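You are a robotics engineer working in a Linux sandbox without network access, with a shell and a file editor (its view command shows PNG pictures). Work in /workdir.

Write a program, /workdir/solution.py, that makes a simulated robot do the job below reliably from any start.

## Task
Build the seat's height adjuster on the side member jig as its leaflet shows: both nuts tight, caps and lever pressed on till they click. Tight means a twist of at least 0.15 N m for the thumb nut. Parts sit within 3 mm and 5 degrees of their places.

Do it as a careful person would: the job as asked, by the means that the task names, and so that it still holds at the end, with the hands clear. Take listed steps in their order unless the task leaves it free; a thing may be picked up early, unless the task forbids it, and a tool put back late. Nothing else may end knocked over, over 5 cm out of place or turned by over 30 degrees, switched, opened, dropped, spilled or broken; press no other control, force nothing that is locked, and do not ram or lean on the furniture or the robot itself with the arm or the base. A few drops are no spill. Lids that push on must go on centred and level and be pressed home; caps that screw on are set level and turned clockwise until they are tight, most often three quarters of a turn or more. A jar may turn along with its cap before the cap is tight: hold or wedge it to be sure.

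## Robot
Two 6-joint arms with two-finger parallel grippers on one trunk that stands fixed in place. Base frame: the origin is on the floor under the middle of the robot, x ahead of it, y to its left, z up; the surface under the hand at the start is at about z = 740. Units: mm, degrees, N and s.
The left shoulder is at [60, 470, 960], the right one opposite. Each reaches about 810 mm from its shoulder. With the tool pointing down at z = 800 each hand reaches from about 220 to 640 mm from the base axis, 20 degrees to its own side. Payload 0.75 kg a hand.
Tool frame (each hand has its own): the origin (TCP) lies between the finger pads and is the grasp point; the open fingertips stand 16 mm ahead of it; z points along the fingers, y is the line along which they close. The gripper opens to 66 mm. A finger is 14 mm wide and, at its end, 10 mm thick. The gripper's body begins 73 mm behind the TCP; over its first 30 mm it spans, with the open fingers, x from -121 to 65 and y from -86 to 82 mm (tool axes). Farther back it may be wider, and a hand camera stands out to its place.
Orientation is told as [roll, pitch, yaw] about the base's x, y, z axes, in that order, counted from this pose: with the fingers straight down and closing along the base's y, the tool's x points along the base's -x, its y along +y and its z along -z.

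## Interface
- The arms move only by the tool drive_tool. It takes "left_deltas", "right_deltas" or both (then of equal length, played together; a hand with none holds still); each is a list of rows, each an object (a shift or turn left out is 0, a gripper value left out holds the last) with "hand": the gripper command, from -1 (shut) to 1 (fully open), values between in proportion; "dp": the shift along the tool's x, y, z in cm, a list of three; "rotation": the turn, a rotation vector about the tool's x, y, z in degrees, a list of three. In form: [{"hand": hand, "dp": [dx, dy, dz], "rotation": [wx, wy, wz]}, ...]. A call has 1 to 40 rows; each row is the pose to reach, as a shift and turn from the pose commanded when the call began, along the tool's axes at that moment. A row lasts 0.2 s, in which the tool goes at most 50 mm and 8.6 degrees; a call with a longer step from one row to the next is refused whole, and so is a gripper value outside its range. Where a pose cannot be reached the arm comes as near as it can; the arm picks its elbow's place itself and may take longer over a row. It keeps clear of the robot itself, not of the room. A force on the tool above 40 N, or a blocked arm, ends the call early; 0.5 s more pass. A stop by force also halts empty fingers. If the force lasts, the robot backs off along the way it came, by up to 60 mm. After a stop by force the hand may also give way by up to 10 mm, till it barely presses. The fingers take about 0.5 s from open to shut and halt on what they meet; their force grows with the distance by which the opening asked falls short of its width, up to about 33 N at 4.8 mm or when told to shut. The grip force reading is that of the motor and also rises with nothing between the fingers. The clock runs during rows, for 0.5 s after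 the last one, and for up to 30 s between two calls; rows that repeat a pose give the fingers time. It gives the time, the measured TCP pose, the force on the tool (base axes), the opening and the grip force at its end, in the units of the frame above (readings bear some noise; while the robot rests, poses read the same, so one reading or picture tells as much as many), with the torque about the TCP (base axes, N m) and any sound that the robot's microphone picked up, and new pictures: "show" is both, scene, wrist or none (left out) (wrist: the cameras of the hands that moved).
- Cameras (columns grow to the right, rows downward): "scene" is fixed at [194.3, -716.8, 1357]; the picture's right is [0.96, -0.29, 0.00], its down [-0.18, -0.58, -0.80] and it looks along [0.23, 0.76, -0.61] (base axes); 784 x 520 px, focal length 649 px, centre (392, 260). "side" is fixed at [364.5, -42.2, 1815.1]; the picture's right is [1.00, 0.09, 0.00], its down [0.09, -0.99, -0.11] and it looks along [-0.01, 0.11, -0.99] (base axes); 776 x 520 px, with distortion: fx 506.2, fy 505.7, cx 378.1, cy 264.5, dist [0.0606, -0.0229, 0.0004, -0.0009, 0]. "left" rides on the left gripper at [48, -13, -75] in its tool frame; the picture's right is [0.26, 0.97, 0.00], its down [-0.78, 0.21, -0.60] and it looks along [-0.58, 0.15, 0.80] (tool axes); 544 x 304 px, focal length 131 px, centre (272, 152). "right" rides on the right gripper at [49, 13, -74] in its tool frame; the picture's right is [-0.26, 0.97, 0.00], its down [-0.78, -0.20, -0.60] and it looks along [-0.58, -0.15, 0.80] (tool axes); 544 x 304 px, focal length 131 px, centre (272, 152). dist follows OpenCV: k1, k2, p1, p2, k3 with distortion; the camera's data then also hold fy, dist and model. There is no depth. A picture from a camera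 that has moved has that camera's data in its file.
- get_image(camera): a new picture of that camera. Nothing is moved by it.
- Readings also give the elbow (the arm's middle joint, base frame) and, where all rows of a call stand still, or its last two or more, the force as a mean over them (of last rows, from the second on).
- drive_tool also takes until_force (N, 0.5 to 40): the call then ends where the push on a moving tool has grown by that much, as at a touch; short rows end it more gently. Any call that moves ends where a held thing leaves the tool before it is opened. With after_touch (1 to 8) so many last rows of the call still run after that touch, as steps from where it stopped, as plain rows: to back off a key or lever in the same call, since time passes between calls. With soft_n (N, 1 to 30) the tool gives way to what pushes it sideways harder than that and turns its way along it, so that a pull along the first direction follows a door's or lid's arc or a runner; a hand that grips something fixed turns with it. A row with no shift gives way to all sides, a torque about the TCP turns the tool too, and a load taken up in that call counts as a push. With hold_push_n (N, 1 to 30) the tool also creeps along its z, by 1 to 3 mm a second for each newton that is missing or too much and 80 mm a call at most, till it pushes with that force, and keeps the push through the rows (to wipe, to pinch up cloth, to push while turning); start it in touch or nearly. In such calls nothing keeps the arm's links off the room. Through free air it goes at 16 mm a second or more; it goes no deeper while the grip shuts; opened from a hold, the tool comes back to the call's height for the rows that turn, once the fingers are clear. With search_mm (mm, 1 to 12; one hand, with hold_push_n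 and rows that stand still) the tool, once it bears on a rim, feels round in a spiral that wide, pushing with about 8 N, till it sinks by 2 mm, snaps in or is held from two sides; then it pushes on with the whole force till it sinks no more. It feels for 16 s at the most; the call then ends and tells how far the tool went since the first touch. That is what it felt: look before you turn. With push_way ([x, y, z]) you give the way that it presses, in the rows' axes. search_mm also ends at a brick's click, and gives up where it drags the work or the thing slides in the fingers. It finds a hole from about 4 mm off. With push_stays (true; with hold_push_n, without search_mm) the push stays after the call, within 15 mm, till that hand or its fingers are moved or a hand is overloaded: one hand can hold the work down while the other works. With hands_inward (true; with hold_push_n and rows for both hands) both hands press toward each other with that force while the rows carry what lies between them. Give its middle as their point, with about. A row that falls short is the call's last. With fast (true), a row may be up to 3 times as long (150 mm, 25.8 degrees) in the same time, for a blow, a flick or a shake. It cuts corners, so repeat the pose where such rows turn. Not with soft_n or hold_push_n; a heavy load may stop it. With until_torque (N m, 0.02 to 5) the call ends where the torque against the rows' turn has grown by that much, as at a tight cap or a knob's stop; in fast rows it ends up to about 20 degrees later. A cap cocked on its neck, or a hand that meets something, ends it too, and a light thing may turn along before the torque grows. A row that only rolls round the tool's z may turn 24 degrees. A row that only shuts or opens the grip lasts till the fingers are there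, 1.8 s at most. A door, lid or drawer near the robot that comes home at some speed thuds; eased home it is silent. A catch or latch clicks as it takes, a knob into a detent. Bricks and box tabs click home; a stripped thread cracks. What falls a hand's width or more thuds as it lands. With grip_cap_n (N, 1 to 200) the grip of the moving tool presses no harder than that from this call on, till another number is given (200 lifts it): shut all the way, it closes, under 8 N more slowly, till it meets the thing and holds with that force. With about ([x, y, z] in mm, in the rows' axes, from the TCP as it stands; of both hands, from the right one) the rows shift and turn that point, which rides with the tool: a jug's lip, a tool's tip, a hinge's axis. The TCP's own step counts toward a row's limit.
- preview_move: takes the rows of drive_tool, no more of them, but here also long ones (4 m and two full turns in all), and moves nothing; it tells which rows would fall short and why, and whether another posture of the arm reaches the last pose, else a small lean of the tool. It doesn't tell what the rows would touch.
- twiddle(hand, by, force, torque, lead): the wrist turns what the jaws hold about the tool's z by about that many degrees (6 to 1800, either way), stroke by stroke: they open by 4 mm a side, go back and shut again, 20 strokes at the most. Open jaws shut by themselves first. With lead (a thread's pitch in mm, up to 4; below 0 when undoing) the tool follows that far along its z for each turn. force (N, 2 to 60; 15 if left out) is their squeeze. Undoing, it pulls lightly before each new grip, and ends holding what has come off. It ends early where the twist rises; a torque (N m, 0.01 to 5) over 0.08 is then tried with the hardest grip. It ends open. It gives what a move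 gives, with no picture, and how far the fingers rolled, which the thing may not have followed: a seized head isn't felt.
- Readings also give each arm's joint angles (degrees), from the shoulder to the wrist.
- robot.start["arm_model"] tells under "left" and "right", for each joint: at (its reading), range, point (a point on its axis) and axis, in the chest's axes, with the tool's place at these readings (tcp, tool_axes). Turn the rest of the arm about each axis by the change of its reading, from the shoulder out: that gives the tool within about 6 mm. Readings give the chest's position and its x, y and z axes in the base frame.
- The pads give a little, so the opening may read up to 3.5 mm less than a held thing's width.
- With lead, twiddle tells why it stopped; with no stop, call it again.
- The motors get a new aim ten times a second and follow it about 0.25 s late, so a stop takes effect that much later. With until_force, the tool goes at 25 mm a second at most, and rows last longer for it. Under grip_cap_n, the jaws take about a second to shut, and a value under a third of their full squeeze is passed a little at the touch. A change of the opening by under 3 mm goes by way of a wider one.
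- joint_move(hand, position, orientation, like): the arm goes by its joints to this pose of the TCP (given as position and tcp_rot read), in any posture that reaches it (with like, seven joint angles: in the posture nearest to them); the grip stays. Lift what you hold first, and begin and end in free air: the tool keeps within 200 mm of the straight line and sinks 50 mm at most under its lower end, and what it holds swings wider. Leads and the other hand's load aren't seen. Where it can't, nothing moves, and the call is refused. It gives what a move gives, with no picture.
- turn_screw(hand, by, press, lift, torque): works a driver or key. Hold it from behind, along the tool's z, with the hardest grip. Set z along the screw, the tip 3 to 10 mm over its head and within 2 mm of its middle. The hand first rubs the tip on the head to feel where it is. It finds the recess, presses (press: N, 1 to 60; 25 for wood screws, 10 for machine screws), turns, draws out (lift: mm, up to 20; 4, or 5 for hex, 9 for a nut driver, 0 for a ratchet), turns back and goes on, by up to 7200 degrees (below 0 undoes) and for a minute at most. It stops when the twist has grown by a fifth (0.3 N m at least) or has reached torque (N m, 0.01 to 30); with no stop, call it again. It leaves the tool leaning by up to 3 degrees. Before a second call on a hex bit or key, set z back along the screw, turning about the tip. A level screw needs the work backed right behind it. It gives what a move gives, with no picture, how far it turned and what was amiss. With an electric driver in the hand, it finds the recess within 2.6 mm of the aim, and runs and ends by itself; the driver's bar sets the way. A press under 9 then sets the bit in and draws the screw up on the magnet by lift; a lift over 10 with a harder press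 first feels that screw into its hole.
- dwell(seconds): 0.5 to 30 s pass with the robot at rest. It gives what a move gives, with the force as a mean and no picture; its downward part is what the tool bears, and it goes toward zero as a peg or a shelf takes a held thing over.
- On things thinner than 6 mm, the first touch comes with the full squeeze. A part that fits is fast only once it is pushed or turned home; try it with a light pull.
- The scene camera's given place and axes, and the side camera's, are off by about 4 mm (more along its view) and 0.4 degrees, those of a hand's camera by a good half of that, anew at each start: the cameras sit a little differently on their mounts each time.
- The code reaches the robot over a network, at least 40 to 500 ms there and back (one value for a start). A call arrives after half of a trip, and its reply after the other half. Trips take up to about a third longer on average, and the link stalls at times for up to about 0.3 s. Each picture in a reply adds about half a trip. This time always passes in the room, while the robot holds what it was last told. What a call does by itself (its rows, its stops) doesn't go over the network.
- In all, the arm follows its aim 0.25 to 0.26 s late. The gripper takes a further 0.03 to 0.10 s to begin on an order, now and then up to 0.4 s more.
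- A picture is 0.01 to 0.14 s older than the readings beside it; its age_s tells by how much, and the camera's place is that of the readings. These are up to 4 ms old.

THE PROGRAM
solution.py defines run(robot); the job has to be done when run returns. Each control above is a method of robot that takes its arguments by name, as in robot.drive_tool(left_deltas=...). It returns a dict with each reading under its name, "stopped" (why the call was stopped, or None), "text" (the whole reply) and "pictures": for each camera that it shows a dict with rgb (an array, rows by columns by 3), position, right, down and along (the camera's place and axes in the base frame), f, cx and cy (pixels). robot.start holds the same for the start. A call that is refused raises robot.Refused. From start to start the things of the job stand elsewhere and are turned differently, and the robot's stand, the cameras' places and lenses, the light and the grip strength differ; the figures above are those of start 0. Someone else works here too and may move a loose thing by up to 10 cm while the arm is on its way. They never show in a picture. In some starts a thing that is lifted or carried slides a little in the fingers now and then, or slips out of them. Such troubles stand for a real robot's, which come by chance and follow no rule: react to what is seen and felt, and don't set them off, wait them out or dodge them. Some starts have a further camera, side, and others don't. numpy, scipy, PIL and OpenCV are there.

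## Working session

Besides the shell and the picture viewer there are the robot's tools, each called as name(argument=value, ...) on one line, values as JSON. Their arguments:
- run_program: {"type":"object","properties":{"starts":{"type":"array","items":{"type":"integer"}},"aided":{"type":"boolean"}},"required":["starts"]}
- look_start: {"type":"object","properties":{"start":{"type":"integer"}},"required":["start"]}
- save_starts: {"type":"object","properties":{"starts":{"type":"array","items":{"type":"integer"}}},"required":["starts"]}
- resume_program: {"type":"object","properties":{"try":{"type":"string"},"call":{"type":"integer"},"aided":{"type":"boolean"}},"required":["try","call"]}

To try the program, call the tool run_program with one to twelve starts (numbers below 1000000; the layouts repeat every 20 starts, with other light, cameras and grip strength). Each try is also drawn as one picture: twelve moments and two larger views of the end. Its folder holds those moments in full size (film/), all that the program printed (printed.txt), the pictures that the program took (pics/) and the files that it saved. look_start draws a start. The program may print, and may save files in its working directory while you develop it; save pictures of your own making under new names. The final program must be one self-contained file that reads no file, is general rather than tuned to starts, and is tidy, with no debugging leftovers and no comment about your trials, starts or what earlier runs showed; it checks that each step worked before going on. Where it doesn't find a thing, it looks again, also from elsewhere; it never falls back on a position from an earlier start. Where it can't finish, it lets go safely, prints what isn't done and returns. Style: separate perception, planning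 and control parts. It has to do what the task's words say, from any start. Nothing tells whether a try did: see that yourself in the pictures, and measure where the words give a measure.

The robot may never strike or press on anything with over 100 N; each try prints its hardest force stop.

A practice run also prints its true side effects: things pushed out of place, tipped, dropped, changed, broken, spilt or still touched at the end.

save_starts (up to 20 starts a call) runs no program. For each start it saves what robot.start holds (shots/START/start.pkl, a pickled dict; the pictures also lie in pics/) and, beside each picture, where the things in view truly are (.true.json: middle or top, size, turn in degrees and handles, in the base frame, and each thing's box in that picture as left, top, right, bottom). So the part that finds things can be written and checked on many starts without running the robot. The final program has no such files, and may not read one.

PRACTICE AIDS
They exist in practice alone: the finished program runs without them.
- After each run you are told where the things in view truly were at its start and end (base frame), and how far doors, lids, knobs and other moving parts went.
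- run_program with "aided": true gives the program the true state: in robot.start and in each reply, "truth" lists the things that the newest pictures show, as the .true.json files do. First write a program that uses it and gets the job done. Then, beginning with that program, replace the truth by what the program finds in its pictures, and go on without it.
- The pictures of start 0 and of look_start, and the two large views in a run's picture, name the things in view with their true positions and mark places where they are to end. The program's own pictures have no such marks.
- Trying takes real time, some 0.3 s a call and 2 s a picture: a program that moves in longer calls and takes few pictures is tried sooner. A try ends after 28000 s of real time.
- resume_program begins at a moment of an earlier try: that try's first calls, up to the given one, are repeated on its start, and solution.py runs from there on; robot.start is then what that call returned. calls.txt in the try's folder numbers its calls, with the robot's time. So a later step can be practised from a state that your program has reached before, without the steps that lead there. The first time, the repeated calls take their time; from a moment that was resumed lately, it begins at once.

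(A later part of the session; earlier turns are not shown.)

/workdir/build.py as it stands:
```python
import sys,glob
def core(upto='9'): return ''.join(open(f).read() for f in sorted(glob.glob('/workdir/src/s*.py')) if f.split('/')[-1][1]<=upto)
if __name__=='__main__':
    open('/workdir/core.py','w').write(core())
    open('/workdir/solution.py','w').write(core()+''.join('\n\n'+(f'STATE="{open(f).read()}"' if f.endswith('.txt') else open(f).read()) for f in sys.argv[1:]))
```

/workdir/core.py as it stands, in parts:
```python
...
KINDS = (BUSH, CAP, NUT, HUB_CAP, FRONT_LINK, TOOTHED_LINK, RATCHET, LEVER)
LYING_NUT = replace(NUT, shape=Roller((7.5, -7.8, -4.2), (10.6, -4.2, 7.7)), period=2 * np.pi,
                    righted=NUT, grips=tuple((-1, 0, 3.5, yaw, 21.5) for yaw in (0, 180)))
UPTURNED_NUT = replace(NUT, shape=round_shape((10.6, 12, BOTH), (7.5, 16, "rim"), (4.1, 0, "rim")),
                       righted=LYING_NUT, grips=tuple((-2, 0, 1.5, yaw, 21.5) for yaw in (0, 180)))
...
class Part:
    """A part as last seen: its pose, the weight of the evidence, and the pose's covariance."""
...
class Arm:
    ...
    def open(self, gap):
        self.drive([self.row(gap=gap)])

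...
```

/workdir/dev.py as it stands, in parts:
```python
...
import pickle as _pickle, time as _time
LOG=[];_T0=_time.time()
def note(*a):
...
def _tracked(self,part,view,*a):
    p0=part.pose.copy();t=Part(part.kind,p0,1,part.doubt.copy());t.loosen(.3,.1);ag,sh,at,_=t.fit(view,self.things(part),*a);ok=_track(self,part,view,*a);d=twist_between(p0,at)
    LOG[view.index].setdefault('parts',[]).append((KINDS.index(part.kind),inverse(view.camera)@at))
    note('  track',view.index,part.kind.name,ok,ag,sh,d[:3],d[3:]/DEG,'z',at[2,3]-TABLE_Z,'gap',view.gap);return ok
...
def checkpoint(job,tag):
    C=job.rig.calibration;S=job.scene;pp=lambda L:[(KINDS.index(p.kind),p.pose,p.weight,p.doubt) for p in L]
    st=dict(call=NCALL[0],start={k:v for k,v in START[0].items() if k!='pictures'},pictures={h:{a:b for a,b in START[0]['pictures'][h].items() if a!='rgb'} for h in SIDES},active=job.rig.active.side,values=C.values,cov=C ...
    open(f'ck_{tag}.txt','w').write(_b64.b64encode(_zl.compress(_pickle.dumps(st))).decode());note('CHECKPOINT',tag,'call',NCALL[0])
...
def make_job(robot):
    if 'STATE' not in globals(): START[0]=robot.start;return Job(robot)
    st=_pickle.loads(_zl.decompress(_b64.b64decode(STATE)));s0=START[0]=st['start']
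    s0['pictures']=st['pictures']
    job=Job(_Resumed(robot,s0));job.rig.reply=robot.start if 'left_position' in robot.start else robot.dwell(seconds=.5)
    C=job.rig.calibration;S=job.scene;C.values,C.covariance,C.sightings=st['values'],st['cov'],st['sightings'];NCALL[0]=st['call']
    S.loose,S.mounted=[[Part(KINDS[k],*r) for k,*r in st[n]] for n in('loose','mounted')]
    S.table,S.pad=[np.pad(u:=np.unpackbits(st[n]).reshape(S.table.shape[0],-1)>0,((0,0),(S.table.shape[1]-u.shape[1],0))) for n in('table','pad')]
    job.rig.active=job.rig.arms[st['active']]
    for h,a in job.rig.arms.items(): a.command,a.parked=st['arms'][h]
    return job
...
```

```bash
cd /workdir; cat src/s5_control.py src/s6_survey.py
```

```text
# ======================================================================================
# Control
# ======================================================================================

class Rig:
    """The robot, its latest readings and what is known of its errors."""

    def __init__(self, robot):
        self.robot, self.reply, self.clicked = robot, robot.start, False
        kinematics = {side: Kinematics(robot.start, side) for side in SIDES}
        self.calibration = Calibration(robot.start, kinematics)
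        self.arms = {side: Arm(self, side, kinematics[side]) for side in SIDES}
        self.active = self.arms[SIDES[0]]

    def call(self, control, **arguments):
        try:
            self.reply = getattr(self.robot, control)(**arguments)
        except self.robot.Refused as refusal:
            raise Trouble(f"{control} was refused: {refusal}") from refusal
        self.listen(self.reply)
        return self.reply

    def picture(self, side):
        reply = self.robot.get_image(camera=side)
        self.listen(reply)
        return reply["pictures"][side]

    def listen(self, reply):
        sounds = str(reply.get("heard", ""))
        self.clicked = "snap" in sounds or "click" in sounds or self.clicked and "pop" not in sounds

    def use(self, side):
        """Gives one arm the room over the table."""
        for arm in self.arms.values():
            if arm.side != side and not arm.parked:
                arm.park()
        self.active = self.arms[side]
        self.active.parked = False
        return self.active


class Arm:
    """Moves one soft arm.

    Friction lets a joint rest anywhere in a band round its aim, so an aim lies ahead of its
    goal by half that band. `command` is the pose last commanded, or None where the robot has
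    changed it.
    """
    ROW_SHIFT, ROW_TURN, ROW_ROLL, MOST_ROWS = 45.0, 8 * DEG, 22 * DEG, 40
    GENTLE, FIRM = 9, 200

    def __init__(self, rig, side, kinematics):
        self.rig, self.side, self.kinematics = rig, side, kinematics
        self.calibration = rig.calibration
        self.sign = 1 if side == "left" else -1
        self.command, self.opening, self.parked = None, 66, False
        self.lens = carry(inverse(read_pose(rig.reply, side)), rig.reply["pictures"][side]["position"])

    # ---- readings

    @property
    def joints(self):
        return self.kinematics.joints(read_pose(self.rig.reply, self.side))

    @property
    def tool(self):
        return self.calibration.tool(self.side, self.joints)

    @property
    def gap(self):
        return self.rig.reply[self.side + "_finger_gap"]

    @property
    def holding(self):
        return self.gap > 3 and self.opening == 0

    @property
    def force(self):
        return np.array(self.rig.reply[self.side + "_wrist_force"])

    @property
    def twist(self):
        """The torque against a clockwise roll of the tool, in N m."""
        return -self.tool[:3, 2] @ self.rig.reply[self.side + "_ft_torque"]

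    def look(self):
        """A view taken with the arm at rest."""
        for _ in range(4):
            picture = self.rig.picture(self.side)
            lens = carry(read_pose(self.rig.reply, self.side), self.lens)
            note('   drift', np.linalg.norm(picture["position"] - lens))
            if np.linalg.norm(picture["position"] - lens) < 1:
                break
            self.rig.call("dwell", seconds=0.6)
        view = View(picture, self.side, self.joints, self.gap)
        mount = self.calibration.mount(self.side)
        view.cover_fingers(mount)
        view.camera = self.tool @ mount
        return view

    # ---- friction

    def aim(self, joints, lean):
        """The aim under which the arm rests at these joints, leaning from -1 to 1 in each band."""
        load = self.kinematics.leverage(joints)[0]
        droop = np.array([0, 0.2 - 1.65 * load, -0.35, 0, 0, 0])
        band = np.array([0.16, 0.45 + 0.75 * load, 0.4, 0.12, 0.16, 0.19])
        return joints + (droop + lean * band) * DEG

    @property
    def lean(self):
        if self.command is None:
            return np.zeros(6)
        middle = self.aim(self.joints, 0)
        return (self.kinematics.joints(self.command) - middle) / (self.aim(self.joints, 1) - middle)

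    # ---- commands

    def row(self, twist=np.zeros(6), gap=None):
        row = {"dp": (twist[:3] / 10).tolist(), "rotation": (twist[3:] / DEG).tolist()}
        if gap is not None:
            row["hand"], self.opening = float(np.clip(gap / 33 - 1, -1, 1)), gap
        return row

    def drive(self, rows, **options):
        reply = self.rig.call("drive_tool", **{self.side + "_deltas": rows}, **options)
        if reply["stopped"] or "hold_push_n" in options or "out of reach" in reply["text"]:
            self.command = None
        return reply

    def send(self, aims, gap=None, **options):
        """Plays a list of joint aims; tells why it was stopped, if it was."""
        known = self.command is not None
        before = self.command if known else self.kinematics.tool(self.aim(self.joints, 0))
        poses, last = [], before
        for aim in aims:
            step = twist_between(last, self.kinematics.tool(aim))
            count = int(1 + max(np.linalg.norm(step[:3]) / self.ROW_SHIFT,
                                np.linalg.norm(step[3:]) / self.ROW_TURN))
            poses += [twisted(last, step * (k + 1) / count) for k in range(count)]
            last = poses[-1]
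        for first in range(0, len(poses), self.MOST_ROWS):
            batch = poses[first:first + self.MOST_ROWS]
            rows = [self.row(twist_between(before, at), gap) for at in batch]
            stopped = self.drive(rows, **options)["stopped"]
            if stopped:
                return stopped
            before = batch[-1]
        self.command = last if known and self.command is not None else None
        return None

    def only_let_go(self, stopped):
        """Whether a stop says no more than that open fingers have parted from a thing."""
        return bool(stopped) and self.opening > 0 and "left the tool" in stopped

    def check(self, stopped):
        if stopped:
            raise Trouble(f"the {self.side} arm was stopped: {stopped}")

    def set_command(self, aim):
        """Commands a near aim outright, which is more exact than rows and makes it known again."""
        tool = self.kinematics.tool(aim)
        angles = Rotation.from_matrix(tool[:3, :3] @ TOOL_DOWN).as_euler("xyz", degrees=True)
        try:
            reply = self.rig.call("joint_move", hand=self.side, position=tool[:3, 3].tolist(),
                                  orientation=angles.tolist(),
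                                  like=list(self.rig.reply[self.side + "_joint angles"]))
        except Trouble:
            return self.send([aim])
        self.command = None if reply["stopped"] else tool
        return reply["stopped"]

    def aims_along(self, path):
        aims, lean, last = [], self.lean.clip(-1, 1), self.joints
        for joints in path:
            lean = np.clip(lean + (joints - last) / (0.1 * DEG), -1, 1)
            aims.append(self.aim(joints, lean))
            last = joints
        return aims + aims[-1:]

    def posture(self, tool):
        """The readings for a true pose, or for one nearer by, so that the elbow stays bent."""
        joints = self.calibration.readings(self.side, within_reach(self.kinematics, tool, 605))
        return self.kinematics.joints(within_reach(self.kinematics, self.kinematics.tool(joints)))

    def move(self, *tools, gap=None, pace=36.0):
        """Goes through these true poses in free air, easing in and out of each."""
        for _ in range(2):
            path = [self.joints]
            for tool in tools:
                path += sweep(self.kinematics, path[-1], self.posture(tool), pace)
            aims = self.aims_along(path[1:])
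            stopped = self.send(aims, gap)
            if not self.only_let_go(stopped):
                break
        self.check(stopped)
        if self.command is None:
            self.set_command(aims[-1])

    def way_to(self, tool):
        """The true poses that a move to this one passes, close together."""
        path = [self.joints] + sweep(self.kinematics, self.joints, self.posture(tool), 10)
        return np.array([self.calibration.tool(self.side, joints) for joints in path])

    @staticmethod
    def aloft(tool):
        """The pose at the height at which an empty hand travels."""
        tips = carry(tool, (3, 0, FINGERTIP_Z))[2]
        return raised(tool, max(0, TRAVEL_Z - tips))

    def park(self):
        self.move(self.aloft(self.tool), hand_pose(350, 480 * self.sign, 950))
        self.parked = True

    def approach(self, tool, points, across, along, rise=7.0):
        """Comes down to a pose, again if need be, until these points of the tool are close enough."""
        offset = np.zeros(3)
        for attempt in range(10):
            goal = pose(offset) @ tool
            for step in (raised(goal, rise), goal):
                self.check(self.set_command(self.aims_along([self.posture(step)])[0]))
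            misses = carry(tool, points) - carry(self.tool, points)
            miss, slack = misses.mean(0), 1 + 0.02 * attempt * (attempt + 3)
            note('   approach', attempt, miss, np.linalg.norm(misses[:, :2], axis=1).max())
            if (np.linalg.norm(misses[:, :2], axis=1).max() < across * slack
                    and abs(miss[2]) < along * slack):
                return
            offset = np.clip(offset + miss / min(attempt + 2.5, 4), -6, 6)
        raise Trouble(f"the {self.side} hand did not get to its place")

    def lower(self, depth):
        """Goes on straight down; a joint that is under way keeps the lead of its aim."""
        start, lean = self.joints, self.lean
        step = self.calibration.readings(self.side, raised(self.tool, -depth)) - start
        way = np.sign(step) * (abs(step) > 0.1 * DEG)
        lean = np.where(way == 0, lean, way * np.clip(way * lean, 0.7, 1.5))
        if depth < 12:
            self.set_command(self.aim(start + step, lean))
        else:
            shares = np.linspace(0, 1, 2 + int(depth / 4))[1:]
            self.send([self.aim(start + share * step, lean) for share in (*shares, 1)])

    def push(self, force, rows=3, **options):
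        """Presses straight down for a while."""
        way = (self.tool[2, :3] * -1).tolist()
        return self.drive([self.row()] * rows, hold_push_n=force, push_way=way, **options)

    def open(self, gap):
        self.drive([self.row(gap=gap)])

    def grip(self, force=FIRM):
        self.drive([self.row(gap=0)], grip_cap_n=force)

    def hold(self, tool):
        """Aims at a near pose, whatever its roll, for the arm to creep to while its wrist rolls.

        Half the friction is gone then.
        """
        joints = self.joints
        goal = np.r_[self.calibration.readings(self.side, tool)[:5], joints[5]]
        aim = self.aim(goal, 0.5 * np.clip((goal - joints) / (0.15 * DEG), -1, 1))
        if self.command is None:
            self.set_command(aim)
        else:
            self.check(self.send([aim]))

    def roll_to(self, angle):
        """Turns the last joint alone."""
        for _ in range(2):
            way = np.eye(6)[5] * (angle - self.joints[5])
            shares = np.linspace(0, 1, 2 + int(abs(way[5]) / self.ROW_ROLL))[1:]
            if self.command is not None:
                self.command = twisted(self.command, way)
            stopped = self.drive([self.row(way * share) for share in shares])["stopped"]
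            if not self.only_let_go(stopped):
                break
        self.check(stopped)


class Surveyor:
    """Takes the hand cameras round to calibrate the arms and to find the parts."""
    JIG_VIEWS = ((10, 60, 900, -20, 0), (-30, -20, 870, -75, 0), (-10, 40, 860, -50, 20),
                 (20, 60, 850, 50, 0))
    TABLE_VIEWS = ((330, 90, 930, 0), (330, 300, 930, 0), (530, 300, 940, 0), (520, 110, 930, 12))

    def __init__(self, rig, scene):
        self.rig, self.scene, self.calibration = rig, scene, rig.calibration

    def sight_jig(self, view, first=False):
        """Adds what a view shows of the jig to the calibration."""
        expected, covariance = self.calibration.expect(view.side, view.joints)
        if first:
            fit = first_jig_fit(view, expected, covariance)
        else:
            into = inverse(view.camera)
            others = [(shape, into @ at) for shape, at in self.scene.things()[1:]]
            fit = view.fit(JIG, expected, covariance, (8, 6, 4, 3, 2, 1.5), others)
        good = fit.agreement > 0.7 and fit.seen > 100
        if good:
            self.calibration.add(view.side, view.joints, fit)
            view.camera = (self.calibration.tool(view.side, view.joints)
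                           @ self.calibration.mount(view.side))
        return good

    def sight_fingers(self, view):
        expected, covariance = self.calibration.expect(view.side)
        fingers = Fingers(view.gap)
        fits = [view.fit(fingers, expected, covariance, (6, 4, 3, 2, 1.5),
                         first=twisted(expected, np.array([x, y, 0, 0, 0, 0.0])))
                for x in (0, -3, 3) for y in (0, -3, 3)]
        fit = max(fits, key=lambda each: each.agreement)
        if fit.agreement > 0.8:
            self.calibration.add(view.side, None, fit)
        return fit.agreement > 0.8

    def calibrate(self, arm):
        """Finds the jig with one arm and looks at it from several sides."""
        for x, y, z in ((420, 70, 950), (380, -30, 970), (400, 170, 970), (440, 20, 1000)):
            arm.move(hand_pose(x, y * arm.sign, z, 15 * DEG * arm.sign), gap=66)
            view = arm.look()
            if self.sight_jig(view, first=True):
                break
        else:
            raise Trouble("the jig was not found")
        views = [view]
        for x, y, z, yaw, tilt in self.JIG_VIEWS:
            jig_x, jig_y, _ = self.calibration.jig[:3, 3]
            arm.move(hand_pose(jig_x + x, jig_y + y * arm.sign, z, yaw * DEG * arm.sign, tilt * DEG))
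            views.append(arm.look())
            self.sight_jig(views[-1])
        if not sum(self.sight_fingers(view) for view in views[:3]):
            raise Trouble(f"the {arm.side} fingers were not recognised")
        return views

    def scan(self, arm, shift=(0, 0), yaw=0.0):
        """Looks over the arm's half of the table."""
        views, jig_y = [], self.calibration.jig[1, 3]
        for x, y, z, tilt in self.TABLE_VIEWS:
            arm.move(hand_pose(x + shift[0], jig_y + (y + shift[1]) * arm.sign, z,
                               yaw * arm.sign, tilt * DEG), gap=66)
            views.append(arm.look())
            if abs(y) < 200:
                self.sight_jig(views[-1])
        return views

    def search(self, kind, near):
        """Looks for one more part of a kind: round a place first, then all over the table."""
        known = len(self.scene.loose_of(kind))

        def found(views, *readers):
            for reader in readers:
                for view in views:
                    reader(view)
                if len(self.scene.loose_of(kind)) > known:
                    return True
            return False

        def comb(view):
            self.scene.comb(kind, view)

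        views, sides = [], sorted(SIDES, key=lambda side: np.linalg.norm(
            self.rig.arms[side].kinematics.shoulder - near))
        for x, y, yaw in ((-60, 0, 0), (-40, 70, -35), (-40, -70, 35), (40, 0, 0), (110, 0, 0)):
            arm = self.rig.use(sides[0])
            tool = hand_pose(np.clip(near[0] + x, 290, 560), near[1] + y, 870, yaw * DEG)
            arm.move(arm.aloft(arm.tool), tool, gap=66)
            views.append(arm.look())
            if found(views[-1:], self.scene.update):
                return
        if found(views, comb):
            return
        for shift, yaw in (((0, 0), 0), ((-40, 90), 40 * DEG), ((30, -60), -30 * DEG)):
            for side in sides:
                if found(self.scan(self.rig.use(side), shift, yaw), self.scene.update, comb):
                    return
        raise Hopeless(f"a {kind.name} is missing")

    def survey(self):
        views = []
        for side in SIDES:
            arm = self.rig.use(side)
            views += self.calibrate(arm) + self.scan(arm)
        for view in views:
            view.camera = (self.calibration.tool(view.side, view.joints)
                           @ self.calibration.mount(view.side))
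            self.scene.update(view)
```

```bash
cd /workdir; cat src/s7_hand.py src/s8_job.py
```

```text
@dataclass
class Load:
    """A part in a hand; `held` is its pose in the tool's frame."""
    arm: Arm
    part: Part
    leg: Leg
    held: np.ndarray

    @property
    def pose(self):
        return self.arm.tool @ self.held

    def height_over(self, goal):
        return self.pose[2, 3] - goal[2, 3]

    def tool_for(self, goal, height=0.0):
        return raised(goal, height) @ inverse(self.held)


class Handler:
    """Picks parts up and sets them down, watching them with the hand's camera."""
    SLIDES = [pose(PINCH + (x, 0, z), turn((0, angle * DEG, 0))) @ pose(-PINCH)
              for x in (0, -4, 4) for z in (0, -4, 4, 8) for angle in (0, -7, 7, -14, 14, -22, 22)]

    def __init__(self, rig, scene):
        self.rig, self.scene, self.load = rig, scene, None

    def find(self, arm, part):
        """Takes a look from above; gives the part as it is known then."""
        view, kind, before = arm.look(), part.kind, part.pose
        self.scene.update(view)
        part = min(self.scene.loose_of(kind), default=None,
                   key=lambda each: np.linalg.norm((each.pose - before)[:3, 3]))
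        if part is None or np.linalg.norm((part.pose - before)[:3, 3]) > 8:
            raise Trouble(f"the {kind.name} is not where it was")
        if (part := self.scene.refit(part, view)) is None:
            raise Trouble(f"the {kind.name} is not where it was")
        turned = wrapped(yaw_of(part.pose) - yaw_of(before))
        if kind.period:
            part.turn_by(level_pose(0, 0, 0, -kind.period * round(turned / kind.period)))
        if part.kind is not kind or (kind.period and part.pose[:3, 0] @ before[:3, 0] < 0.95):
            raise Trouble(f"the {kind.name} does not lie as it seemed to")
        return part

    def confirm(self, part, view):
        if not self.scene.track(part, view):
            self.scene.loose.remove(part)
            raise Trouble(f"the {part.kind.name} is not where it was")

    def pick(self, part, leg):
        """Grips a part."""
        arm, hand = self.rig.use(leg.side), leg.picking
        opening = min(66, leg.width + Planner.PICK_PLAY)
        tool = part.pose @ hand
        overhead = pose(-30 * unit(tool[:3, 0] * (1, 1, 0))) @ tool
        arm.move(arm.aloft(arm.tool), arm.aloft(overhead), gap=66)
        part = self.find(arm, part)
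        if np.isinf(Terrain(self.scene, part).crowding(raised(part.pose @ hand, 3), opening - 3)):
            raise Trouble(f"something has come in the way of the {part.kind.name}")
        above = part.kind.shape.top - carry(hand, PINCH)[2] + 8
        arm.move(raised(part.pose @ hand, above + 12), raised(part.pose @ hand, above), gap=opening)
        self.confirm(part, arm.look())
        arm.approach(part.pose @ hand, [PINCH], 1.5, 1.0)
        arm.grip(arm.FIRM if part.kind.period else arm.GENTLE)
        if arm.gap > leg.width + 1:
            arm.grip()
        if abs(arm.gap + 1.2 - leg.width) > 3.5:
            raise Trouble(f"the fingers missed the {part.kind.name}")
        closing = arm.tool[:3, 1]
        miss = (carry(arm.tool, PINCH) - carry(part.pose @ hand, PINCH)) @ closing
        part.pose = pose(miss * closing * (1, 1, 0)) @ part.pose
        leg.origin = part.pose
        part.turn_by(hand @ inverse(leg.placing))
        part.loosen((0.6, 0.6, 0.2), 1.5)
        self.confirm(part, arm.look())
        self.scene.vacate(part)
        self.load = Load(arm, part, leg, inverse(arm.tool) @ part.pose)
        return self.load

    def watch(self, load):
        """Sees how a part lies in the hand, where it may have slid; gives the view."""
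        view, part, before = load.arm.look(), load.part, load.part.agreement
        part.pose = load.pose
        part.loosen(0.3, 1.5)
        if not self.scene.track(part, view) or part.agreement < before - 0.15:
            guesses = [load.arm.tool @ slide @ load.held for slide in self.SLIDES]
            best = self.scene.best_fit(part.kind, guesses, view, 1.5, 3)
            note('SLID?', before, part.agreement, best.agreement, twist_between(load.pose, best.pose) / (1, 1, 1, DEG, DEG, DEG))
            if best.agreement > max(part.agreement + 0.12, 0.5):
                part.pose, part.doubt, part.agreement = best.pose, best.doubt, best.agreement
            elif part.agreement < 0.35:
                raise Trouble(f"the {part.kind.name} is not seen in the hand")
        load.held = inverse(load.arm.tool) @ part.pose
        return view

    def carry_over(self, load, hover):
        """Takes the load to a pose of the tool, no higher than is needed."""
        arm, kind = load.arm, load.part.kind
        underside = carry(load.held, kind.shape.points * (1, 1, 0) - (0, 0, kind.sag))
        points = np.vstack([underside, *hand_points(arm.gap)])
        corners = Terrain(self.scene).route(arm.way_to(raised(hover, 8)), points)
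        note('route', *[np.round(carry(each, PINCH) - (0, 0, TABLE_Z)) for each in corners])
        arm.move(corners[0], *corners, hover, pace=26)

    def let_go(self, load):
        load.arm.open(min(66, load.leg.width + Planner.PLACE_PLAY))
        self.load = None

    @staticmethod
    def withdraw(arm, part):
        arm.move(raised(arm.tool, part.kind.shape.top + 12), pace=15)

    def put_down(self, load):
        """Sets the load on its resting place, or lets it go just above if the fingers reach lower."""
        arm, part, leg = load.arm, load.part, load.leg
        goal = leg.rest @ leg.spin @ leg.tip
        tips = carry(load.tool_for(goal), hand_points(arm.gap)[0])[:, 2].min()
        goal = raised(goal, max(0, leg.rest[2, 3] + 1 - tips))
        self.carry_over(load, load.tool_for(goal, 12))
        with suppress(Trouble):
            self.watch(load)
        arm.move(load.tool_for(goal, 3), pace=8)
        arm.lower(load.height_over(goal) + 1)
        place, kind = load.pose @ inverse(leg.tip), leg.becomes or part.kind
        self.let_go(load)
        part = Part(kind, level_pose(*place[:2, 3], leg.rest[2, 3], yaw_of(place) * (kind.period > 0)))
        part.loosen((2, 2, 0.6), (0.1, 0.1, 3))
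        self.scene.loose.append(part)
        self.withdraw(arm, part)

    def free_hand(self, seat):
        """Empties and lifts the hand after trouble: a part stays on its seat, or is put down."""
        arm, load, self.load = self.rig.active, self.load, None
        if load and arm.holding and not seat.takes(load.pose, self.rig.calibration.jig, play=9):
            Planner(self.scene, load.part).nearest_rest(load.leg, arm.tool)
            self.put_down(load)
            return
        if arm.opening < arm.gap + 5:
            arm.open(min(66, arm.gap + 9))
        arm.move(raised(arm.tool, 25), arm.aloft(raised(arm.tool, 25)), pace=15)


class Fitter:
    """Mounts a part on one seat, and checks that it sits right and holds."""
    LEAD, STROKE, TIGHT, STEEPEST = 1.25, 150 * DEG, 0.21, 17 * DEG
    FEELERS = ((0, 0), (0, 0), (1.1, 0), (-1.1, 0), (0, 1.1), (0, -1.1), (0, 0), (2, 0), (-2, 0))

    def __init__(self, handler, seat):
        self.handler, self.rig, self.scene, self.seat = handler, handler.rig, handler.scene, seat
        self.rig.clicked, self.tight, self.turn_left = False, False, None
        self.stroke, self.visited = self.STROKE, False
        self.place = self.rig.calibration.jig @ seat.pose

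    @property
    def fast(self):
        return self.rig.clicked if self.seat.pressed else self.tight or self.seat.kind is not NUT

    def holds(self, at):
        return self.seat.takes(at, self.rig.calibration.jig)

    # ---- with the part in the hand

    def line_up(self, load, height, tolerance, aside=(0, 0)):
        """Brings the load's holes just over their pins, or a little aside; gives its goal as seen."""
        self.place = self.scene.jig_as_seen(self.handler.watch(load), load.part) @ self.seat.pose
        spin, period = yaw_of(inverse(self.place) @ load.pose), self.seat.kind.period
        goal = self.place @ level_pose(0, 0, 0, period * round(spin / period) if period else spin)
        note('miss', twist_between(goal, load.pose) / (1, 1, 1, DEG, DEG, DEG), 'held', load.held[:3, 3])
        tool = load.tool_for(goal, height + 2.5)
        load.arm.approach(pose(tool[:3, :2] @ aside * (1, 1, 0)) @ tool,
                          carry(load.held, self.seat.kind.holes), tolerance, 1.8)
        note('entry', (load.pose - goal)[:3, 3])
        return goal

    def sink(self, load, goal, height, enough):
        """Lowers the load toward a height over its goal; tells whether it got low enough."""
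        for _ in range(2):
            if load.height_over(goal) > enough and not self.rig.clicked:
                load.arm.lower(load.height_over(goal) - height)
        return self.rig.clicked or load.height_over(goal) <= enough

    def thread(self, load):
        """Lowers a part over its pins until it rests; feels round for them if it lands on top."""
        arm, seat, jammed = load.arm, self.seat, False
        entered = max(seat.entry - 2.5, (seat.entry + seat.rest) / 2)
        if not self.holds(load.pose):
            self.handler.carry_over(load, load.tool_for(self.place @ load.leg.spin, seat.clear + 9))
            if seat.clear > seat.entry:
                self.line_up(load, seat.clear, 1.5)
        if not seat.kind.period:
            arm.grip()
        for aside in self.FEELERS:
            goal = self.line_up(load, seat.entry, 0.65, aside)
            on = self.sink(load, goal, max(seat.entry - 6, seat.rest - 1.5), entered)
            note('in', (load.pose - goal)[:3, 3], arm.force)
            if on and self.holds(load.pose):
                self.sink(load, goal, seat.rest - 1.5, seat.rest + 1.2)
                note('down', (load.pose - goal)[:3, 3], arm.force, self.rig.clicked)
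                down = load.height_over(goal) < seat.rest + 4
                if self.rig.clicked or not seat.pressed or jammed or down and self.holds(load.pose):
                    return
                jammed = True
            arm.move(raised(arm.tool, seat.entry + 6 - load.height_over(goal)), pace=7)
        arm.move(raised(arm.tool, seat.clear - seat.entry + 5), pace=7)
        raise Trouble(f"the {seat.name} would not go on")

    def press(self, arm, *forces):
        """Presses down harder and harder, until there is a click."""
        for force in forces:
            if not self.rig.clicked:
                arm.push(force)
                note('push', force, carry(arm.tool, PINCH) - self.place[:3, 3], arm.force, self.rig.clicked)

    def screw(self, load):
        """Runs a nut down its stud, stroke by stroke, until the fingers slip on it.

        A tilted hand pries at the nut except near the roll with which it came, so the last
        strokes are short ones about that roll, and all are shorter after an interruption.
        """
        arm, tool, firm = load.arm, load.arm.tool, 0
        level, slant = arm.joints[5], np.linalg.norm(tool[:2, 2])
        tool = pose(self.place[:3, 3] - carry(tool, (0, 0, FINGERTIP_Z - 5)) + (0, 0, 5)) @ tool
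        note('span', np.linalg.norm(arm.kinematics.wrist(tool)), 'level', level / DEG, 'slant', slant / DEG, 'left', self.turn_left / DEG)
        stroke, self.stroke = self.stroke, max(40 * DEG, 0.6 * self.stroke)
        if self.turn_left > 2 * stroke and level < self.STROKE:
            arm.roll_to(min(level + stroke, self.STROKE))
            self.turn_left -= arm.joints[5] - level
        for _ in range(40):
            half = np.clip(self.turn_left / 2, 30 * DEG, stroke)
            middle = np.clip(level, half - self.STROKE, self.STROKE - half)
            arm.hold(raised(tool, max(2 + (25 if half > 35 * DEG else 19) * slant, 4,
                                      4 + self.LEAD * self.turn_left / (2 * np.pi))))
            self.handler.let_go(load)
            arm.roll_to(middle - half)
            note('  return', half / DEG, carry(arm.tool, PINCH) - self.place[:3, 3], arm.force)
            arm.grip()
            twists, near_end = [], self.turn_left < 90 * DEG
            self.turn_left -= 2 * half
            for share in (-0.25, 0.15, 0.55, 0.9) if near_end else (1,):
                arm.roll_to(middle + share * half)
                twists.append(arm.twist)
                if abs(arm.gap + 1.5 - load.leg.width) > 4:
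                    raise Trouble("the fingers slid off the nut")
            note('  twists', np.array(twists), arm.force)
            firm += near_end and np.mean(twists) > 0.6 * self.TIGHT
            if firm > 3 or firm > 1 and max(twists) > self.TIGHT:
                self.tight = True
                return
        raise Trouble("the nut did not get tight")

    def start_nut(self, load):
        """Screws a nut on; a steeply tilted hand only starts it, and leaves it for a new grasp."""
        arm, per_mm = load.arm, 2 * np.pi / self.LEAD
        if self.holds(load.pose):
            if self.turn_left is None:
                self.turn_left = per_mm * max(0, load.height_over(self.place) - 1.5)
            arm.grip()
            arm.push(8)
            return self.screw(load)
        self.thread(load)
        self.turn_left = per_mm * (self.seat.rest - 0.3)
        if np.linalg.norm(arm.tool[:2, 2]) < self.STEEPEST:
            return self.screw(load)
        arm.roll_to(arm.joints[5] + 40 * DEG)
        self.turn_left -= 40 * DEG
        return None

    def fit(self, load):
        """Mounts a part that is in the hand, and draws the hand away."""
        self.visited = True
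        if self.seat.kind is NUT:
            self.start_nut(load)
        else:
            self.thread(load)
        if self.seat.pressed:
            self.press(load.arm, 10, 15)
        self.handler.let_go(load)
        self.handler.withdraw(load.arm, load.part)

    # ---- with the hand empty

    def look_at_seat(self, ahead):
        """Looks down at the seat from the arm's own side, with it so far ahead of the camera."""
        arm, (x, y, z) = self.rig.active, self.place[:3, 3]
        way = unit((self.place[:3, 3] - arm.kinematics.shoulder) * (1, 1, 0))
        tool = hand_pose(x, y, z + 45, np.arctan2(way[1], way[0]))
        arm.move(arm.aloft(arm.tool), arm.aloft(pose((48 - ahead) * way) @ tool), gap=66)
        return arm.look()

    def part_in(self, view, thorough):
        """The part as this view shows it on the seat, or None; and whether it sits right."""
        seat, kind = self.seat, self.seat.kind
        place = self.scene.jig_as_seen(view) @ seat.pose if thorough else self.place
        guesses = [place]
        if thorough:
            guesses += [raised(place, height) for height in np.arange(3, seat.clear + 1, 3)]
        if thorough and seat.kind.stored:
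            guesses += [raised(place, abs(lift) / 2) @ pose(axes=turn((0, lift / 100, 0)))
                        for lift in (-14, -7, 7, 14)]
        part = self.scene.best_fit(kind, guesses, view, (1, 1, 2), 2, favour=0.06)
        misses = carry(part.pose, kind.holes) - carry(place, kind.holes)
        turned = np.linalg.norm(twist_between(place, part.pose)[3:])
        note('SEATED', seat.name, thorough, part.agreement, *misses, turned / DEG, self.rig.reply['t'])
        if part.agreement < (0.6 if thorough else 0.45) or not self.holds(part.pose):
            return None, False
        return part, np.linalg.norm(misses, axis=1).max() < 3.2 and turned < 5 * DEG

    def inspect(self, trusted):
        """Gives the part on the seat, or None, and whether it sits right.

        The view from where the hand is will do if the fitting went well, though not for a
        link, either end of which may have caught on its collar.
        """
        if trusted and not self.seat.kind.stored:
            part, right = self.part_in(self.rig.active.look(), thorough=False)
            if right:
                return part, True
        findings = [self.part_in(self.look_at_seat(ahead), thorough=True) for ahead in (70, 20)]
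        findings = [(part, right) for part, right in findings if part]
        return min(findings, key=lambda finding: finding[1], default=(None, False))

    def press_home(self, part):
        """Presses on a part with the fingertips, right over its pin."""
        leg = Planner(self.scene, part, part.kind.pushes).in_place()
        if np.isinf(leg.cost):
            return
        arm, tool = self.rig.use(leg.side), part.pose @ leg.picking
        arm.move(arm.aloft(arm.tool), arm.aloft(raised(tool, 16)), raised(tool, 12), gap=leg.width)
        arm.approach(raised(tool, 5), [PINCH], 1.2, 1.5)
        arm.lower(5)
        self.press(arm, 12, 18, 24, 27)
        self.handler.withdraw(arm, part)

    def settle(self, trusted):
        """Tells whether the seat is filled for good; a part that is only on it counts as loose."""
        part, right = self.inspect(trusted)
        if part and self.seat.pressed and not self.fast:
            self.press_home(part)
            part, right = self.inspect(trusted=False)
        if right and self.fast:
            part.pose = self.rig.calibration.jig @ self.seat.pose
            self.scene.mounted.append(part)
            return True
        if part:
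            self.scene.loose.append(part)
        return False


# ======================================================================================
# The job
# ======================================================================================

@dataclass
class Seat:
    """Where a part belongs in the jig's frame, and from how far above it is put there."""
    kind: Kind
    name: str
    pose: np.ndarray
    clear: float            # its foot is above the pins here
    entry: float = None     # the close fit begins here
    rest: float = 0.0       # it lies here before it is pressed or screwed home
    pressed: bool = False

    def __post_init__(self):
        self.entry = self.entry or self.clear

    def takes(self, at, jig, play=3.5):
        """Whether a part with this pose is on the seat's pins."""
        misses = carry(at, self.kind.holes) - carry(jig @ self.pose, self.kind.holes)[:, None]
        return ((np.linalg.norm(misses[..., :2], axis=2) < play)
                & (misses[..., 2] < self.clear)).any(0).all()


def link_seat(kind, name, first, second):
    (x, y), (dx, dy) = np.add(first, second) / 2, np.subtract(second, first)
    return Seat(kind, name, level_pose(x, y, MEMBER_TOP + 2.3, np.arctan2(dy, dx)), 17.7, 7.7)


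PINS = {"rear pivot": REAR_PIN, "front pivot": FRONT_PIN,
        "rear rail pin": REAR_RAIL_PIN, "front rail pin": FRONT_RAIL_PIN}
SHAFT = (30, -18)
BUSH_SEATS = [Seat(BUSH, f"bush on the {name}", level_pose(*PINS[name], MEMBER_TOP), 20)
              for name in ("rear pivot", "front pivot")]
LINK_SEATS = [link_seat(TOOTHED_LINK, "toothed link", REAR_PIN, REAR_RAIL_PIN),
              link_seat(FRONT_LINK, "front link", FRONT_PIN, FRONT_RAIL_PIN)]
CAP_SEATS = [Seat(CAP, f"cap on the {name}", level_pose(*pin, MEMBER_TOP + 10), 10, pressed=True)
             for name, pin in PINS.items()]
RATCHET_SEAT = Seat(RATCHET, "ratchet unit", level_pose(*SHAFT, MEMBER_TOP), 40)
NUT_SEATS = [Seat(NUT, f"nut on the {name} stud", level_pose(*stud, MEMBER_TOP + 29.7), 10.3, rest=7.4)
             for name, stud in zip(("far", "near"), STUDS)]
LEVER_SEAT = Seat(LEVER, "lever", level_pose(*SHAFT, MEMBER_TOP + 30, np.pi / 2), 10.7, pressed=True)
HUB_SEAT = Seat(HUB_CAP, "hub cap", level_pose(*SHAFT, MEMBER_TOP + 41.5), 3.5, pressed=True)
SEATS = [*BUSH_SEATS, *LINK_SEATS, *CAP_SEATS, RATCHET_SEAT, *NUT_SEATS, LEVER_SEAT, HUB_SEAT]


class Job:
    """Fills the seats in the leaflet's order."""
    TRIES = 24

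    def __init__(self, robot):
        self.rig = Rig(robot)
        self.scene = Scene(self.rig.calibration)
        self.surveyor = Surveyor(self.rig, self.scene)
        self.handler = Handler(self.rig, self.scene)
        self.to_do = list(SEATS)
        self.last_seen, self.failures = np.array([400, 0, TABLE_Z]), 0

    def lacks(self, kind):
        return len(self.scene.loose_of(kind)) < sum(seat.kind is kind for seat in self.to_do)

    def choose(self, seat):
        """The part that is easiest to take to a seat, and the first leg of its way."""
        jig, options = self.rig.calibration.jig, []
        for part in self.scene.loose_of(seat.kind):
            planner = Planner(self.scene, part, failures=self.failures)
            if part.kind.righted:
                options.append((part, planner.righting()))
            elif seat.takes(part.pose, jig):
                options = [(part, planner.in_place())]
                break
            else:
                options.append((part, planner.first_leg(jig @ seat.pose, seat.clear + 5)))
        part, leg = min(options, key=lambda option: option[1].cost)
        if np.isinf(leg.cost):
            raise Trouble(f"no grasp takes the {seat.name} to its place")
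        note(seat.name, leg.side, 'cost', leg.cost, 'tilt', np.arccos(-leg.picking[2, 2]) / DEG, leg.rest is not None, part.middle, 'w', leg.width, leg.becomes is not None)
        return part, leg

    def attempt(self, fitter):
        """One pick and place; tells whether the seat is filled after it."""
        seat = fitter.seat
        if self.lacks(seat.kind):
            self.surveyor.search(seat.kind, self.last_seen)
        part, leg = self.choose(seat)
        self.last_seen = part.middle
        load = self.handler.pick(part, leg)
        if leg.rest is not None:
            self.handler.put_down(load)
            return False
        fitter.fit(load)
        return fitter.settle(trusted=True)

    def recover(self, fitter):
        """Frees the hand after trouble; tells whether the seat is filled all the same."""
        if self.handler.load:
            self.last_seen = carry(self.rig.active.tool, PINCH)
        self.handler.free_hand(fitter.seat)
        return fitter.visited and self.lacks(fitter.seat.kind) and fitter.settle(trusted=False)

    def mount(self, seat):
        fitter = Fitter(self.handler, seat)
        step, self.failures = self.attempt, 0
        for _ in range(self.TRIES):
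            try:
                if step(fitter):
                    return
                step = self.attempt
            except Hopeless:
                raise
            except Trouble as trouble:
                print(f"{seat.name}: {trouble}")
                note('TROUBLE', trouble, self.rig.reply['t'])
                step, self.failures = self.recover, self.failures + 1
        raise Trouble(f"the {seat.name} was given up")

    def work(self):
        self.surveyor.survey()
        while self.to_do:
            self.mount(self.to_do[0])
            self.to_do.pop(0)

    def finish(self):
        """Lets go, takes the hands clear and tells how things stand."""
        if self.to_do:
            with suppress(Trouble):
                self.handler.free_hand(self.to_do[0])
        for arm in self.rig.arms.values():
            if not arm.parked:
                with suppress(Trouble):
                    arm.park()
        if self.to_do:
            print("Not done:", ", ".join(seat.name for seat in self.to_do))
        else:
            print("The height adjuster is built.")
```

```bash
cd /workdir; python3 - <<'E'
s=open('dev.py').read()
s=s.replace("LOG=[];_T0","ALL=KINDS+(LYING_NUT,UPTURNED_NUT)\ndef kind_no(k): return [each.shape for each in ALL].index(k.shape)\nLOG=[];_T0")
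s=s.replace("KINDS.index(part.kind)","kind_no(part.kind)").replace("KINDS.index(p.kind)","kind_no(p.kind)").replace("Part(KINDS[k],*r)","Part(ALL[k],*r)")
open('dev.py','w').write(s)
s=open('t18.py').read()
s=s.replace("KINDS[k]","(KINDS+(LYING_NUT,UPTURNED_NUT))[k]")
open('t18.py','w').write(s)
E
python3 build.py dev.py x12.py && python3 -c "import solution"; cat nt.sh f.sh t18.py
```

```text
grep -v "  track\|  jig\|CHECKPOINT\|  approach\|  drift" runs/$1/notes.txt | sed 's/; the commanded pose is now the measured one//g; s/stopped in row [0-9]* ([a-z]* hand)://g; s/  */ /g' | cut -c1-${2:-190}
grep -v "  jig\|CHECK\|  drift" runs/$1/notes.txt | awk -v a=$2 -v b=$3 '$1>=a && $1<=b' | sed 's/  */ /g; s/; the commanded pose.*//' | cut -c1-${4:-160}
from dv import *
d,C,V=getrun(sys.argv[1]);lo,hi=int(sys.argv[2]),int(sys.argv[3]);ims=[]
for i,v in V.items():
    if lo<=i<=hi:
        its=[((KINDS+(LYING_NUT,UPTURNED_NUT))[k].shape,at) for k,at in v.e.get('parts',[])][-1:]
        u=v.pixels(carry(inverse(C.mount(v.side)),np.array([[0,0,25.]])))[0];r=int(sys.argv[4]) if len(sys.argv)>4 else 55
        im=draw(v,its,int(round(200/r)),(u[0]-r,u[1]-r,u[0]+r,u[1]+r*.6),gamma=.8).copy();cv2.putText(im,str(i),(5,20),0,.7,(0,255,0),2);ims.append(im)
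n=3;ims=[cv2.resize(i,ims[0].shape[1::-1]) for i in ims];ims+=[0*ims[0]]*(-len(ims)%n)
cv2.imwrite('v/a.png',np.vstack([np.hstack(ims[i:i+n]) for i in range(0,len(ims),n)]))
```

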